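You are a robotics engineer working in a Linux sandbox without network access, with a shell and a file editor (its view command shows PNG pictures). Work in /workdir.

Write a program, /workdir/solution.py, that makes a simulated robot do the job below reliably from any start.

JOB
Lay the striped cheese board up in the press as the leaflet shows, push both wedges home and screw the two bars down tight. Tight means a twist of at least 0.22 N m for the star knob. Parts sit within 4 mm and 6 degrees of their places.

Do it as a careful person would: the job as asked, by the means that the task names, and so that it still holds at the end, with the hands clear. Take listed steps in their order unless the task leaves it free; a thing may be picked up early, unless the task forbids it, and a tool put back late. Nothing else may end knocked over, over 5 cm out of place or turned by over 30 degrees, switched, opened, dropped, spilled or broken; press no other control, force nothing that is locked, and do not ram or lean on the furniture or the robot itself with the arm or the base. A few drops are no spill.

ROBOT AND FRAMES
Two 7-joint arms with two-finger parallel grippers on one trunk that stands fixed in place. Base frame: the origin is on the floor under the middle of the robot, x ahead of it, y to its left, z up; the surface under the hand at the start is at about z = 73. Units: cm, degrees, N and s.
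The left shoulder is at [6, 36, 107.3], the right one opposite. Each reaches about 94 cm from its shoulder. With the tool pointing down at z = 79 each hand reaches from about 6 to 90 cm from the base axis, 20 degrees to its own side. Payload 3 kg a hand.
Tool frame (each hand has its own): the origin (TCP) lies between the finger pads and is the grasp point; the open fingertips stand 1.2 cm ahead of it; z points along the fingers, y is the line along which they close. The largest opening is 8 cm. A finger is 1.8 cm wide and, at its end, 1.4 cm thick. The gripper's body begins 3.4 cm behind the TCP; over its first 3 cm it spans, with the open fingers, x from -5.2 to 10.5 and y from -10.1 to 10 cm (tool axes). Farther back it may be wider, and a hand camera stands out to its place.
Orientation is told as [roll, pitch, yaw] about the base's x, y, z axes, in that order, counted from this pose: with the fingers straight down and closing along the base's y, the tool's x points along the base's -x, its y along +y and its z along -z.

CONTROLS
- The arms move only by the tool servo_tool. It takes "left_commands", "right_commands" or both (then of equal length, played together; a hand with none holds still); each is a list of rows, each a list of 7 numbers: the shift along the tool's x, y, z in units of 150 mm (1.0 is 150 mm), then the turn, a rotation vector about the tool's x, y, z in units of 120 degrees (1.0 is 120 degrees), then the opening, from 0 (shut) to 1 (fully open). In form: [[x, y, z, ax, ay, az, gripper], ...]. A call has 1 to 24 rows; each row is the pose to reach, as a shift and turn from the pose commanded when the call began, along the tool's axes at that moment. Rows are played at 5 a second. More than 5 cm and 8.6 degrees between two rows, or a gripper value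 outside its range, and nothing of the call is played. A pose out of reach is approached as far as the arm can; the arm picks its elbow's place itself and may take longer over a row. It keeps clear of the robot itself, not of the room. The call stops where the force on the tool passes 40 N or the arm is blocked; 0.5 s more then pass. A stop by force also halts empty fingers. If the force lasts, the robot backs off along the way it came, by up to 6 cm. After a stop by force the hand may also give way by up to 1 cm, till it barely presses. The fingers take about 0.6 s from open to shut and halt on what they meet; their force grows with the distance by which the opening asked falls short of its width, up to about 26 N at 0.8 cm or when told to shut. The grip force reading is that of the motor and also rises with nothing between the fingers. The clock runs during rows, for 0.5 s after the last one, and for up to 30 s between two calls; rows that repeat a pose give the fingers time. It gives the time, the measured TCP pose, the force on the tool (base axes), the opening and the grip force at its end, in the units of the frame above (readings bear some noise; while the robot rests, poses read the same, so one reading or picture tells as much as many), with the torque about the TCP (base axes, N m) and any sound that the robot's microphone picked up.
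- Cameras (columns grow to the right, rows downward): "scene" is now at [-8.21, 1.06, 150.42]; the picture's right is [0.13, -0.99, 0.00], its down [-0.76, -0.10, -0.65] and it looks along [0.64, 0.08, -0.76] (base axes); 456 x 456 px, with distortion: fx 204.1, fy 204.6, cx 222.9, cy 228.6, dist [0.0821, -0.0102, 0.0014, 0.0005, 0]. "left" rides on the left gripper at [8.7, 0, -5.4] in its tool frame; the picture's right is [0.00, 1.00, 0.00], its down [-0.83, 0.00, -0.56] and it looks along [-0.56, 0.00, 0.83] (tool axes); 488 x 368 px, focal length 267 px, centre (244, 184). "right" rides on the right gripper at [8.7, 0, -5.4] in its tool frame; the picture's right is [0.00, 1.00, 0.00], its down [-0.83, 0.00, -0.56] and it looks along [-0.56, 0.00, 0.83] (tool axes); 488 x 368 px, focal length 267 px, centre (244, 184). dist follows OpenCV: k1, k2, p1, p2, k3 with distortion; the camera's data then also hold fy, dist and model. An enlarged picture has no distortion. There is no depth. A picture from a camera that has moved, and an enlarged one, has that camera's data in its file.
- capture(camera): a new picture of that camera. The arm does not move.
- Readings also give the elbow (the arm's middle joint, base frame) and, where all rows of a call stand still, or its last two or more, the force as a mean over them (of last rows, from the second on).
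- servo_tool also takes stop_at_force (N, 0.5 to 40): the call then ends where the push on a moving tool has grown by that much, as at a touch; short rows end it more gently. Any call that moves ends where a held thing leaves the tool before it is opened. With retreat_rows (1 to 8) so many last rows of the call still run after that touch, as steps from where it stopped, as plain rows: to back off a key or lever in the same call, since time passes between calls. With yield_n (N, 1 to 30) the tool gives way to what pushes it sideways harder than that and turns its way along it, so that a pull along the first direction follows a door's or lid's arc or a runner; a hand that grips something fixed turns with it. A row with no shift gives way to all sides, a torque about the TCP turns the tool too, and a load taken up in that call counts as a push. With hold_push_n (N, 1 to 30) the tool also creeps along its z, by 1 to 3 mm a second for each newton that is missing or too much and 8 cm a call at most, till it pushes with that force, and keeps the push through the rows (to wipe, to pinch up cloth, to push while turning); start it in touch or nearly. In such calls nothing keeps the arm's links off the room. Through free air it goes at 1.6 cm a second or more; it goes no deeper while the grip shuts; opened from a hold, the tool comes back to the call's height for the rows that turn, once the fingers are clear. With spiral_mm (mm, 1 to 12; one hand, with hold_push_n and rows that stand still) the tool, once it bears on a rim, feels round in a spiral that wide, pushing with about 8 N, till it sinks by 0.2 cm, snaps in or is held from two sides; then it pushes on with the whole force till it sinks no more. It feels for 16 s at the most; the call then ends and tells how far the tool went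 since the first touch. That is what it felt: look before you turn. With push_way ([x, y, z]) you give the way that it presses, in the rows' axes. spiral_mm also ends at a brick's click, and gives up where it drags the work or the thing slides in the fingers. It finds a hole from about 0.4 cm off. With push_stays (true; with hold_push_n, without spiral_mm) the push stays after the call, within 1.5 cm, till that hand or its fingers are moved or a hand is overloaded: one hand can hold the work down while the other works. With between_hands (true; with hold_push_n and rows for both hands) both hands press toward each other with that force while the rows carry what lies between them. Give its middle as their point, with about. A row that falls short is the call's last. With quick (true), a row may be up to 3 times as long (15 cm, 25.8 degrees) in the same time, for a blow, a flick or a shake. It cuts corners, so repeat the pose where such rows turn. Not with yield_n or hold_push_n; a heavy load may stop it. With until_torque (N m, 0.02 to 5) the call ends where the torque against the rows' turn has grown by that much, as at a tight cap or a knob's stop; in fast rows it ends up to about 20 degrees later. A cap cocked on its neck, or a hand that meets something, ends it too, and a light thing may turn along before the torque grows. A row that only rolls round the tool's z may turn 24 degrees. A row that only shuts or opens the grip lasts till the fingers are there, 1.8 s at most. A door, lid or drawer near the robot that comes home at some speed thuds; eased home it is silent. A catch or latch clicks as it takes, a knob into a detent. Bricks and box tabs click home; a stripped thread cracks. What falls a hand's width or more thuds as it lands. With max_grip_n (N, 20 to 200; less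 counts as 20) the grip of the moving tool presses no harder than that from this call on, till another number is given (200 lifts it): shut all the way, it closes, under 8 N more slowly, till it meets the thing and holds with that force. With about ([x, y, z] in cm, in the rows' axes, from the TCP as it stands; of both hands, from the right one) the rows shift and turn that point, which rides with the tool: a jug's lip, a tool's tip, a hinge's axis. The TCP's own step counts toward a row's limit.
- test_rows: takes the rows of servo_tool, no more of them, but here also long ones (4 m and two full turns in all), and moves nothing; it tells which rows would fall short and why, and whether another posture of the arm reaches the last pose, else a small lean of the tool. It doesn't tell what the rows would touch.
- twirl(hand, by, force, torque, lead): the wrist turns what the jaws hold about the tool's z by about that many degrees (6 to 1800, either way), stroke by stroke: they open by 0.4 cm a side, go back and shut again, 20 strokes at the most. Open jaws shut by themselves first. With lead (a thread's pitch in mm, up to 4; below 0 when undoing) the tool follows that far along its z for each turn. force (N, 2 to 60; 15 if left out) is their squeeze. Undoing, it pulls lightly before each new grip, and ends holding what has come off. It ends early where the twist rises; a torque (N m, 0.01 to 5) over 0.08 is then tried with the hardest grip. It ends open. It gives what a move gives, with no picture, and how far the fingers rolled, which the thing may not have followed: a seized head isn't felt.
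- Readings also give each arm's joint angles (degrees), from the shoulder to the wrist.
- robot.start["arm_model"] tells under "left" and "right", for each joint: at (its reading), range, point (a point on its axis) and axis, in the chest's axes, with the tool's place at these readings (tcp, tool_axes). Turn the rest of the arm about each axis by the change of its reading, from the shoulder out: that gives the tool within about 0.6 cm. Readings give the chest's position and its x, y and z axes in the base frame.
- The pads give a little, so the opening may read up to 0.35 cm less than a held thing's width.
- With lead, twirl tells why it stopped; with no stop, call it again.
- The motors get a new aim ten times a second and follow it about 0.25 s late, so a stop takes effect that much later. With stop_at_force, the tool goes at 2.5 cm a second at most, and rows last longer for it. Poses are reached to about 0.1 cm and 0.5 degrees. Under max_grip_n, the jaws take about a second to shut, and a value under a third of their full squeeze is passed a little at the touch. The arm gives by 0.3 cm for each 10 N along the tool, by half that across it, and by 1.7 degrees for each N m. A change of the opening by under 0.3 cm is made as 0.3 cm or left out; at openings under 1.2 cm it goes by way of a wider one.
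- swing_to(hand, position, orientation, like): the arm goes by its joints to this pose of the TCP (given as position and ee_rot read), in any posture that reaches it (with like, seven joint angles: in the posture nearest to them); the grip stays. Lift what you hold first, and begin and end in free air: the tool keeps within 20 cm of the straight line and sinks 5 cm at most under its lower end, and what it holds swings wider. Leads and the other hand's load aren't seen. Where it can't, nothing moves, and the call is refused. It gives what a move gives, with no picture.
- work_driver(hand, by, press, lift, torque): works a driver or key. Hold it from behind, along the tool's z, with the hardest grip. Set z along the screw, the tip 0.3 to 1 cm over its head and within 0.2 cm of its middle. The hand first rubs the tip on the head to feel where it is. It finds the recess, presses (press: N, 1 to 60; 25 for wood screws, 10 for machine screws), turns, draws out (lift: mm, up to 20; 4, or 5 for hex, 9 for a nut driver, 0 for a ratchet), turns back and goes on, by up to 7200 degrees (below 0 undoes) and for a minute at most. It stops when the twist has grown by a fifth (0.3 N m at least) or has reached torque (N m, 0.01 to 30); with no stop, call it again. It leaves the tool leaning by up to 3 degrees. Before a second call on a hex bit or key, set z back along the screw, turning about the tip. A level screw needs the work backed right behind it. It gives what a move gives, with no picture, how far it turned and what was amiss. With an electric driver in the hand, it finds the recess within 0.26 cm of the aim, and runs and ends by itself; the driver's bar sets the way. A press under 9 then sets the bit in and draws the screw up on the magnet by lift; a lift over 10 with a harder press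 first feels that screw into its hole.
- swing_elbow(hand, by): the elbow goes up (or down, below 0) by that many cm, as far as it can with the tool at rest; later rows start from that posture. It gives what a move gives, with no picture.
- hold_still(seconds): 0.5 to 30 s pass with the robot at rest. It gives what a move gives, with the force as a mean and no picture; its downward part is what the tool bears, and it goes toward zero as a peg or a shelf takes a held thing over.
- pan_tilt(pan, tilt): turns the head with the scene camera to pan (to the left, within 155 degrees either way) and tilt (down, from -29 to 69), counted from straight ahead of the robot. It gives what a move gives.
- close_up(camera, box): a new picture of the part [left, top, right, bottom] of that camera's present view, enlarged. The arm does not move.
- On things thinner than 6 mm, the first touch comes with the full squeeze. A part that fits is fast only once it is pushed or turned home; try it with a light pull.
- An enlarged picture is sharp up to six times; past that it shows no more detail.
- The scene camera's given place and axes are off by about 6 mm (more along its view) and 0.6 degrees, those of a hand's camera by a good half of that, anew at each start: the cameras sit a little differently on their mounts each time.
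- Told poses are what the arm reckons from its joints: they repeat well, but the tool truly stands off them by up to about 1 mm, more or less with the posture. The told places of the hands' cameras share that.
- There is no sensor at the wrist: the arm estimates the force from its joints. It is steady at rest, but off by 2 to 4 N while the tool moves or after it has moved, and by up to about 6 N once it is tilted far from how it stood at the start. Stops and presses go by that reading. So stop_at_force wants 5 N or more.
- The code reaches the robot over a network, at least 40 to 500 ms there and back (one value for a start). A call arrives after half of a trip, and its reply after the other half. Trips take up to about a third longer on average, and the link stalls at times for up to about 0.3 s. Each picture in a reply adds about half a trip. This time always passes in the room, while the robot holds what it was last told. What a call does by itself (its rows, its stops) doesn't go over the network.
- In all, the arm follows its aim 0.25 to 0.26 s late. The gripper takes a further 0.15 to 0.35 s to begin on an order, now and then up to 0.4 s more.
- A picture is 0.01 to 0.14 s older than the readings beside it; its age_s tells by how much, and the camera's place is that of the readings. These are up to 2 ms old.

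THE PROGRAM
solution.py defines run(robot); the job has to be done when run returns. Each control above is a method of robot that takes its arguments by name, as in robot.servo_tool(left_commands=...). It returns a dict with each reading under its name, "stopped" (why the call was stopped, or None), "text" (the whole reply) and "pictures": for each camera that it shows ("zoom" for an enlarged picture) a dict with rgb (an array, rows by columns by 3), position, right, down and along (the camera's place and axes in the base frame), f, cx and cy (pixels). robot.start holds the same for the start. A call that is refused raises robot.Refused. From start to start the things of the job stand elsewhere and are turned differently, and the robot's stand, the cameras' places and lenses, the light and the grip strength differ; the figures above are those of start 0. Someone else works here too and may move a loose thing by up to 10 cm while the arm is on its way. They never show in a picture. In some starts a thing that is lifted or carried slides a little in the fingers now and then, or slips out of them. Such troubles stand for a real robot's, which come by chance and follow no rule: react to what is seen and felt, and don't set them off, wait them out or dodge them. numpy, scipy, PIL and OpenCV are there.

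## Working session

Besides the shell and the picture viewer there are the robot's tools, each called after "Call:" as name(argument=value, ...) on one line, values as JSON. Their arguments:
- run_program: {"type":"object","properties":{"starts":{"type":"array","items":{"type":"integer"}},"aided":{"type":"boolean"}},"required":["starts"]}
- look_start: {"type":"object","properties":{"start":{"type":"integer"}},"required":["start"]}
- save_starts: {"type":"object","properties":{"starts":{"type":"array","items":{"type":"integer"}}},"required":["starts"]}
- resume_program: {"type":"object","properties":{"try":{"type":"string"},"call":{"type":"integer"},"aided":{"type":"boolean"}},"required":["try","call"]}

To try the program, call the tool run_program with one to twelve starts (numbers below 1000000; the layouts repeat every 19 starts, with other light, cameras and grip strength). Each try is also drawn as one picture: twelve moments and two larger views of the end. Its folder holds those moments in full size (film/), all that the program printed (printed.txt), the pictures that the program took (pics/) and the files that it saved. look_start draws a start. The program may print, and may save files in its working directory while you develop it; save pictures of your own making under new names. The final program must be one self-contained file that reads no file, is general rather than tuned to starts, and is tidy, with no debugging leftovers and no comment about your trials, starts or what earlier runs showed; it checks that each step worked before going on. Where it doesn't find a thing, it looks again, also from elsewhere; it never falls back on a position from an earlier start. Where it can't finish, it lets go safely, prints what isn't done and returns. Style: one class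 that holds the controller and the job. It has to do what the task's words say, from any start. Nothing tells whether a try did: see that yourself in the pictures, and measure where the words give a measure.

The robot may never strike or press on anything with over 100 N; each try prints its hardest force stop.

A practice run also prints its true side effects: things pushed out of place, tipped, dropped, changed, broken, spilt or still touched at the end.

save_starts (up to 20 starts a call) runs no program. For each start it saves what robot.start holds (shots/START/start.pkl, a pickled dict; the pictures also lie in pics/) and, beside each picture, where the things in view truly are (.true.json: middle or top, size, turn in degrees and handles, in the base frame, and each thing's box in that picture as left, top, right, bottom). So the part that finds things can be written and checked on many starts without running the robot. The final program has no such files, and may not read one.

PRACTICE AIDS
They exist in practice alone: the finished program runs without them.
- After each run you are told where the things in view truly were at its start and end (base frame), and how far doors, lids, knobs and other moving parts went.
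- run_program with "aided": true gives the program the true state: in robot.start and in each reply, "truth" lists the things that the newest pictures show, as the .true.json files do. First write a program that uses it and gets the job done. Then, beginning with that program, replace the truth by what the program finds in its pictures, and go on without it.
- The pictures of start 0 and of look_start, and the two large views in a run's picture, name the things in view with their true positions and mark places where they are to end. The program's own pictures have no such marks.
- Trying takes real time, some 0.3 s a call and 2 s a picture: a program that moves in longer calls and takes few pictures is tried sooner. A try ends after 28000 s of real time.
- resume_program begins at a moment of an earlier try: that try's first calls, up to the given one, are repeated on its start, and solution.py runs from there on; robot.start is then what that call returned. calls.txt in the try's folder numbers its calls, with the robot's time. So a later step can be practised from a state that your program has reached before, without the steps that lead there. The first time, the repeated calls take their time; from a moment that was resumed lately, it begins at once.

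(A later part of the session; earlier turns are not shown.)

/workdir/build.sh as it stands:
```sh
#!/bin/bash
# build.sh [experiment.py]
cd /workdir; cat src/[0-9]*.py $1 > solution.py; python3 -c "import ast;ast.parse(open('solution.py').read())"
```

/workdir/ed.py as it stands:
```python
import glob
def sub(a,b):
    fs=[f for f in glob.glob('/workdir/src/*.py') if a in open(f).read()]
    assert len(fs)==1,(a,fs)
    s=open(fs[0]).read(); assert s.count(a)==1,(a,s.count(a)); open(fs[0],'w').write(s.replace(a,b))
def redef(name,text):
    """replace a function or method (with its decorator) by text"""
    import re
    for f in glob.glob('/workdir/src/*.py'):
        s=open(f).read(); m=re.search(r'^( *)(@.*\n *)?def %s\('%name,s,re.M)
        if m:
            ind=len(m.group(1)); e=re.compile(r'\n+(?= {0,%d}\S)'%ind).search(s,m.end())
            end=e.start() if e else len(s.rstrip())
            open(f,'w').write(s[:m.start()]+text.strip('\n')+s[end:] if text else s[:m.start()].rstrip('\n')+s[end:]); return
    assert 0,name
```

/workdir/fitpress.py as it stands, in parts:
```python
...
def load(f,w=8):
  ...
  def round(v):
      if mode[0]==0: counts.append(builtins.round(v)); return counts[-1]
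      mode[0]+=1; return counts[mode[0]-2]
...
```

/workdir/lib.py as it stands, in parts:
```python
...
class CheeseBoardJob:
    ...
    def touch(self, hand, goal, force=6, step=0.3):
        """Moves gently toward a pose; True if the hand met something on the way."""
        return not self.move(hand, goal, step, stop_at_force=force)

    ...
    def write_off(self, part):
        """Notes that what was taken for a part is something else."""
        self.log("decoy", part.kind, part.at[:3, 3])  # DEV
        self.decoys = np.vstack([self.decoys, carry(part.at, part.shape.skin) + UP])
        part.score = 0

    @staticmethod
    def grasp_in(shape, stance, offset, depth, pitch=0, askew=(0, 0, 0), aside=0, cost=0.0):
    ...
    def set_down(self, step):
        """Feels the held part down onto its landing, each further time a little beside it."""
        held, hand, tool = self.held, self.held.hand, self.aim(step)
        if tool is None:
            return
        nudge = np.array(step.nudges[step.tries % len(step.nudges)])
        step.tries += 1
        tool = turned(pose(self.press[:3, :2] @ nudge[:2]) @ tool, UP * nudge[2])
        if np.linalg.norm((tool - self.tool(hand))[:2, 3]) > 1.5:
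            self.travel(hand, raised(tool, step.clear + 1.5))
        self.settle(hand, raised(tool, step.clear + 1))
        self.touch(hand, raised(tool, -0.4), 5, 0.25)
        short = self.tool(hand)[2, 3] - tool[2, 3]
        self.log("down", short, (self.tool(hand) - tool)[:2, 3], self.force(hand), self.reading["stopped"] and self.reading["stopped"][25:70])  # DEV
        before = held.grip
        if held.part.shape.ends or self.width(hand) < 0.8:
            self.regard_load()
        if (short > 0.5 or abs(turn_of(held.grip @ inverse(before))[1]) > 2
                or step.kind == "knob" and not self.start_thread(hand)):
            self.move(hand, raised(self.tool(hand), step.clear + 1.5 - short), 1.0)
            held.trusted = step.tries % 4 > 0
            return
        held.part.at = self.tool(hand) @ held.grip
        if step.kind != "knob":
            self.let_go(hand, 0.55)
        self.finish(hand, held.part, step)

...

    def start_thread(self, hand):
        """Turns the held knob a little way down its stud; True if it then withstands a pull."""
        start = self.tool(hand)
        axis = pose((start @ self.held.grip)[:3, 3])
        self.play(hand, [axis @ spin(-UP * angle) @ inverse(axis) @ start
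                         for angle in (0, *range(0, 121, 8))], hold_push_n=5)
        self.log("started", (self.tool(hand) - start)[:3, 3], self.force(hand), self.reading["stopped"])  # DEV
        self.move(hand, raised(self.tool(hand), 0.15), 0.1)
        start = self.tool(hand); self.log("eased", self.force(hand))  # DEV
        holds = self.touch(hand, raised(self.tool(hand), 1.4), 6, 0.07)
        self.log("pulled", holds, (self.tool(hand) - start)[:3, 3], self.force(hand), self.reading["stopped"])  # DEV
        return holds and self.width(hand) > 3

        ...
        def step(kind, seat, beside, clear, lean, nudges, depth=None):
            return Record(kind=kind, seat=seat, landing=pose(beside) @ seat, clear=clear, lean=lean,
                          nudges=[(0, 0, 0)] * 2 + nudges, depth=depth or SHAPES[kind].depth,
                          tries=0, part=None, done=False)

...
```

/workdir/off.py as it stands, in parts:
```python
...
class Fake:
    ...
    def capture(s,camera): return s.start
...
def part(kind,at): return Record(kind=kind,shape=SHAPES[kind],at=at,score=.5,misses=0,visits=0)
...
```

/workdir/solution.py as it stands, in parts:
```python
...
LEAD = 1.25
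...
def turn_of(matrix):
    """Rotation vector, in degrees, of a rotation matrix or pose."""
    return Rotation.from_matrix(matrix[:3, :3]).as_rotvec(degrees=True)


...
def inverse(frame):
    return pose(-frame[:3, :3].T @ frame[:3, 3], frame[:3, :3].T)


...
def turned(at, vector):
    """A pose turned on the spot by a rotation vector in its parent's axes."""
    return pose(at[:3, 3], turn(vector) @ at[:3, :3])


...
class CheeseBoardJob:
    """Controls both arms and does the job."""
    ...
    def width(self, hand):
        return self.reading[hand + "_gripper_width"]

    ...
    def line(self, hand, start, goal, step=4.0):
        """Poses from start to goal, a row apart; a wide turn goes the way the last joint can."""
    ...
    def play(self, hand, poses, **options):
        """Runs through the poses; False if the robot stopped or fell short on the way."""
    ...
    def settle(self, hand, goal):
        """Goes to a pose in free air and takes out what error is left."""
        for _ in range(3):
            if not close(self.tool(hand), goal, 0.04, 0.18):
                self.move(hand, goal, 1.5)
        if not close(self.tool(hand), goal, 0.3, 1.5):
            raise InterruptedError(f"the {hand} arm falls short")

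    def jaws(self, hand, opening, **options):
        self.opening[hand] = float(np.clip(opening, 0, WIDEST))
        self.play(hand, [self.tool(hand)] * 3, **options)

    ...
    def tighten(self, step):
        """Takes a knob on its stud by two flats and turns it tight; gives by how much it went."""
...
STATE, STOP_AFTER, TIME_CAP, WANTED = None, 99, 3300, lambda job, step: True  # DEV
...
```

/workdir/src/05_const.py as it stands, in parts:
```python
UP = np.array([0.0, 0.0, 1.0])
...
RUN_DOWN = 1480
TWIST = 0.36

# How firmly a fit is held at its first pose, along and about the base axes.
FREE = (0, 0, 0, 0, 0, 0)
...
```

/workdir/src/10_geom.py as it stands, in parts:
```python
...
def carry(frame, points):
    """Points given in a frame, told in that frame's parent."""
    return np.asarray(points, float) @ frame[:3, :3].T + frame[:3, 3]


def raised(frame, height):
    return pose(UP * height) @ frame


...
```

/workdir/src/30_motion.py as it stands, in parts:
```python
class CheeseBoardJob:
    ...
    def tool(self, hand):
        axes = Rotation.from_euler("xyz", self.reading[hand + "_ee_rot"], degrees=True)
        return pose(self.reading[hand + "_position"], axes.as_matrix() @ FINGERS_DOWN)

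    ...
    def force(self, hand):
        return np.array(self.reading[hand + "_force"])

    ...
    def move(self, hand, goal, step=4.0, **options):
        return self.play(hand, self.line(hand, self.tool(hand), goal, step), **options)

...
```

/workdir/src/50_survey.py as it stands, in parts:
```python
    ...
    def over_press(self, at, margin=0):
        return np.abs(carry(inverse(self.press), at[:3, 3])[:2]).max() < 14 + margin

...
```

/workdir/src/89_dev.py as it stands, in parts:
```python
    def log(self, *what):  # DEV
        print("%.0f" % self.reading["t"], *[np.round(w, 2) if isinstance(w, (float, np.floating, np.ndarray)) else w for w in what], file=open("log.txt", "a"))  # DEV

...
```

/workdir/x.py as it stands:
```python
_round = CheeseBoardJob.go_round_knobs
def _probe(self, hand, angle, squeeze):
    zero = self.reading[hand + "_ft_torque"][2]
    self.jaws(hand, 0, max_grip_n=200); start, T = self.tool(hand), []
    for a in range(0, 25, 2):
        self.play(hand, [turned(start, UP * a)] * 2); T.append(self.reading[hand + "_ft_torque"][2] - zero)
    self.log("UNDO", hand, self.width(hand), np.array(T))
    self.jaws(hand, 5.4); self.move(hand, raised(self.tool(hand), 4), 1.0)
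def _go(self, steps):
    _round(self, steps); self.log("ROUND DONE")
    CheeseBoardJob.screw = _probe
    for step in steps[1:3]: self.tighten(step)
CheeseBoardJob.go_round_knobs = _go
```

```bash
cd /workdir && cp -r src src_024 && cat > p.py <<'EOF'
from ed import *
sub('''    def start_thread(self, hand):''','''    def start_wedge(self, hand):
        """Pushes the held wedge into its pocket, so that it cannot tip; True if it went in."""
        start = self.tool(hand)
        self.touch(hand, raised(start, -1.5), 33, 0.25)
        self.log("started", (self.tool(hand) - start)[:3, 3], self.force(hand), self.reading["stopped"])  # DEV
        return self.tool(hand)[2, 3] < start[2, 3] - 0.5

    def start_thread(self, hand):''')
sub('''                or step.kind == "knob" and not self.start_thread(hand)):
            self.move(hand, raised(self.tool(hand), step.clear + 1.5 - short), 1.0)
''','''                or step.kind == "wedge" and not self.start_wedge(hand)
                or step.kind == "knob" and not self.start_thread(hand)):
            self.move(hand, raised(self.tool(hand), step.clear + 1.5 - short), 1.0)
''')
sub('''        self.log("decoy", part.kind, part.at[:3, 3])  # DEV
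        self.decoys = np.vstack([self.decoys, carry(part.at, part.shape.skin) + UP])
        part.score = 0
''','''        self.log("decoy", part.kind, part.at[:3, 3])  # DEV
        if not self.over_press(part.at, 1):
            self.decoys = np.vstack([self.decoys, carry(part.at, part.shape.skin) + UP])
            part.score = 0
''')
EOF
python3 p.py && cat > st.py <<'EOF'
"""st.py run state -> prints base64 of a checkpoint"""
import sys,pickle,zlib,base64,numpy as np
def enc(run,k):
    s,l,t=pickle.load(open(f'/workdir/runs/{run}/state{k}.pkl','rb'))
    s['ground']=np.float16(s['ground']) if 0 else np.float32(s['ground']); s['clutter']=np.float32(s['clutter'])
    return base64.b64encode(zlib.compress(pickle.dumps((s,l,t)))).decode()
if __name__=='__main__': print(enc(*sys.argv[1:3]))
EOF
grep CHECKPOINT runs/024_start3/log.txt | tail -2; grep -n "ROUND DONE" -B3 -A6 runs/024_start3/log.txt | cut -c1-140; awk '$2>2440 && $2<2470' runs/024_start3/calls.txt; grep CHECKPOINT runs/024_start1/log.txt | sed -n 12,14p
```

```text
1762 CHECKPOINT 18 call 765
1977 CHECKPOINT 19 call 817
512-   call 942 {'2.22 times; it has an f, cx and cy of its own': ''} None
513-2420 inspected knob [ 74.58 -11.04  82.68] [ 0.88 -0.47  0.  ] [-0. -0.  1.] 0.78 ERR [16.48 -0.04  0.08] yaw 12.0 tilt 0
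514-2445 twirl 1.0 [  8.2  -12.29   6.55] 49.2 the twist at the wrist rose to the torque asked for
515:2448 ROUND DONE
516-2448 straighten right [-14.9, 58.4, 50.8, 78.6, -46.9, 64.7, -49.5]
517-2458 straightened [-29.6, -30.2, 7.1, 153.1, 4.1, 57.1, -25.9] None
518-   call 954 {'2.22 times; it has an f, cx and cy of its own': ''} None
519-   call 956 {'2.22 times; it has an f, cx and cy of its own': ''} None
520-2465 inspected knob [ 74.57 -11.03  82.72] [ 0.89 -0.45  0.  ] [-0. -0.  1.] 0.77 ERR [16.47  0.07  0.12] yaw 12.0 tilt 0
521-2494 UNDO right 3.48 [ 0.14 -0.23 -0.4  -0.42 -0.45 -0.43 -0.3  -0.41 -0.36 -0.28 -0.22 -0.28 -0.36]
948 2444.7 s twirl
949 2446.1 s servo_tool
950 2448.0 s servo_tool
951 2452.4 s servo_tool
952 2457.7 s swing_to
953 2462.3 s servo_tool
954 2462.6 s close_up
955 2465.0 s servo_tool
956 2465.4 s close_up
933 CHECKPOINT 11 call 641
987 CHECKPOINT 12 call 672
1284 CHECKPOINT 13 call 834
```

```bash
cd /workdir && cat > mkx.py <<'EOF'
from st import enc
S={843:enc('024_start5',11),987:enc('024_start1',12),2448:enc('024_start3',19)}
open('x.py','w').write('STATES=%r\n'%S+'''
_run = run
def run(robot):
    global STATE, STOP_AFTER
    t = min(STATES, key=lambda k: abs(k - robot.start["t"])); STATE = STATES[t]; STOP_AFTER = 13
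    if t > 2000:
        CheeseBoardJob.screw = _probe; CheeseBoardJob.go_round_knobs = _go
    _run(robot)
def _tz(self, hand, n=4):
    out = []
    for _ in range(n):
        self.reading = self.robot.hold_still(seconds=0.5); out.append(self.reading[hand + "_ft_torque"][2])
        if self.reading.get("sound"): self.log("SOUND", self.reading["sound"])
    return out
def _curve(self, hand, start, angles, tag):
    T, Y = [], []
    for a in angles:
        self.play(hand, self.line(hand, self.tool(hand), turned(start, UP * a)))
        if self.reading["stopped"] or "crack" in self.reading["text"]: self.log("STOP", a, self.reading["stopped"], "crack" in self.reading["text"])
        T.append(np.mean(_tz(self, hand, 3))); Y.append(turn_of(self.tool(hand) @ inverse(start))[2])
    self.log(tag, hand, self.width(hand), "\\n  A", np.round(Y, 0), "\\n  T", np.array(T))
def _probe(self, hand, angle, squeeze):
    self.log("zero", hand, np.array(_tz(self, hand, 8)))
    self.reading = self.robot.hold_still(seconds=5); self.log(self.reading["text"])
    start = self.tool(hand)
    self.move(hand, raised(start, 3.5), 1.0)
    _curve(self, hand, raised(start, 3.5), [5, 10, 15, 10, 5, 0, -5, -10, -15, 0], "FREE")
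    self.move(hand, start, 0.5); self.settle(hand, start)
    self.jaws(hand, 0, max_grip_n=200); start = self.tool(hand)
    self.log("shut", hand, np.array(_tz(self, hand, 8)))
    _curve(self, hand, start, [2, 5, 10, 15, 20, 30, 40, 50, 60], "UNDO")
    _curve(self, hand, start, list(range(55, -21, -5)), "REDO")
    self.jaws(hand, 5.4)
    for torque in (0.5, 0.7, 1.0, 1.5) if self.strip else ():
        self.reading = self.robot.twirl(hand=hand, by=200, force=30, torque=torque, lead=LEAD)
        self.log("TWIRL", torque, self.reading["fingers rolled"], self.reading["stopped"], self.reading["text"][-250:])
    self.move(hand, raised(self.tool(hand), 4), 1.0)
def _go(self, steps):
    for k, step in enumerate(steps):
        self.strip = k >= 2
        step.part = self.seated[15 + k]; self.tighten(step)
''')
EOF
python3 mkx.py && ./build.sh x.py && ls -la solution.py
```

```text
-rw-r--r-- 1 agent agent 618999 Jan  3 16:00 solution.py
```

Call:
resume_program(try="024_start3", call=950, aided=true)

```text
start 3: the program ran to its end; ended at 3619 s after 710 calls; force stops 0; side effects: none; picture: runs/025_start3/film.png
truly, at the start (base frame, cm): brown hardwood strip middle [68.5, 18.8, 75.3], turned -91.0 degrees; cream hardwood strip middle [44.2, -16.6, 74.1], turned -4.0 degrees; red hardwood strip middle [69.1, 28.0, 75.3], turned -90.0 degrees; cream hardwood strip middle [68.5, 23.4, 75.3], turned -91.0 degrees; orange hardwood strip middle [68.8, -16.4, 75.3], turned -89.0 degrees; brown hardwood strip middle [69.1, -30.2, 75.3], turned -90.0 degrees; orange hardwood strip middle [68.5, 37.2, 75.3], turned -91.0 degrees; cream hardwood strip middle [68.8, -21.0, 75.3], turned -89.0 degrees; red hardwood strip middle [69.1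, -34.8, 75.3], turned -90.0 degrees; cream hardwood strip middle [68.5, 41.8, 75.3], turned -91.0 degrees; brown hardwood strip middle [68.8, 32.6, 75.3], turned -89.0 degrees; oak wedge middle [81.1, -25.3, 76.5], turned 112.0 degrees; oak wedge middle [84.0, -38.4, 76.5], turned -79.0 degrees; clamping bar middle [53.0, 31.2, 75.4], turned -90.0 degrees; clamping bar middle [53.0, -28.8, 75.4], turned -90.0 degrees; star knob middle [93.7, 40.3, 75.3], turned -53.0 degrees
truly, at the end (base frame, cm): brown hardwood strip middle [66.0, -5.9, 78.0], turned -91.0 degrees; cream hardwood strip middle [66.0, -4.1, 78.0], turned -91.0 degrees; red hardwood strip middle [66.1, 8.1, 78.0], turned -91.0 degrees; cream hardwood strip middle [66.1, 9.5, 78.0], turned -91.0 degrees; orange hardwood strip middle [66.0, 0.5, 78.0], turned -91.0 degrees; brown hardwood strip middle [66.1, 2.7, 78.0], turned -91.0 degrees; orange hardwood strip middle [66.2, 4.9, 78.0], turned -91.0 degrees; cream hardwood strip middle [66.1, 6.7, 78.0], turned -91.0 degrees; red hardwood strip middle [66.1, -2.7, 78.0], turned -91.0 degrees; cream hardwood strip middle [66.1, -1.3, 78.0], turned -91.0 degrees; brown hardwood strip middle [66.3, 11.3, 78.0], turned -91.0 degrees; oak wedge middle [62.7, -8.6, 79.2], turned -90.0 degrees; oak wedge middle [69.3, -8.6, 79.3], turned -90.0 degrees; clamping bar middle [57.9, 1.3, 80.3], turned -91.0 degrees; clamping bar middle [74.2, 1.1, 80.3], turned -91.0 degrees; star knob middle [57.8, -10.9, 82.6], turned -4.0 degrees
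```

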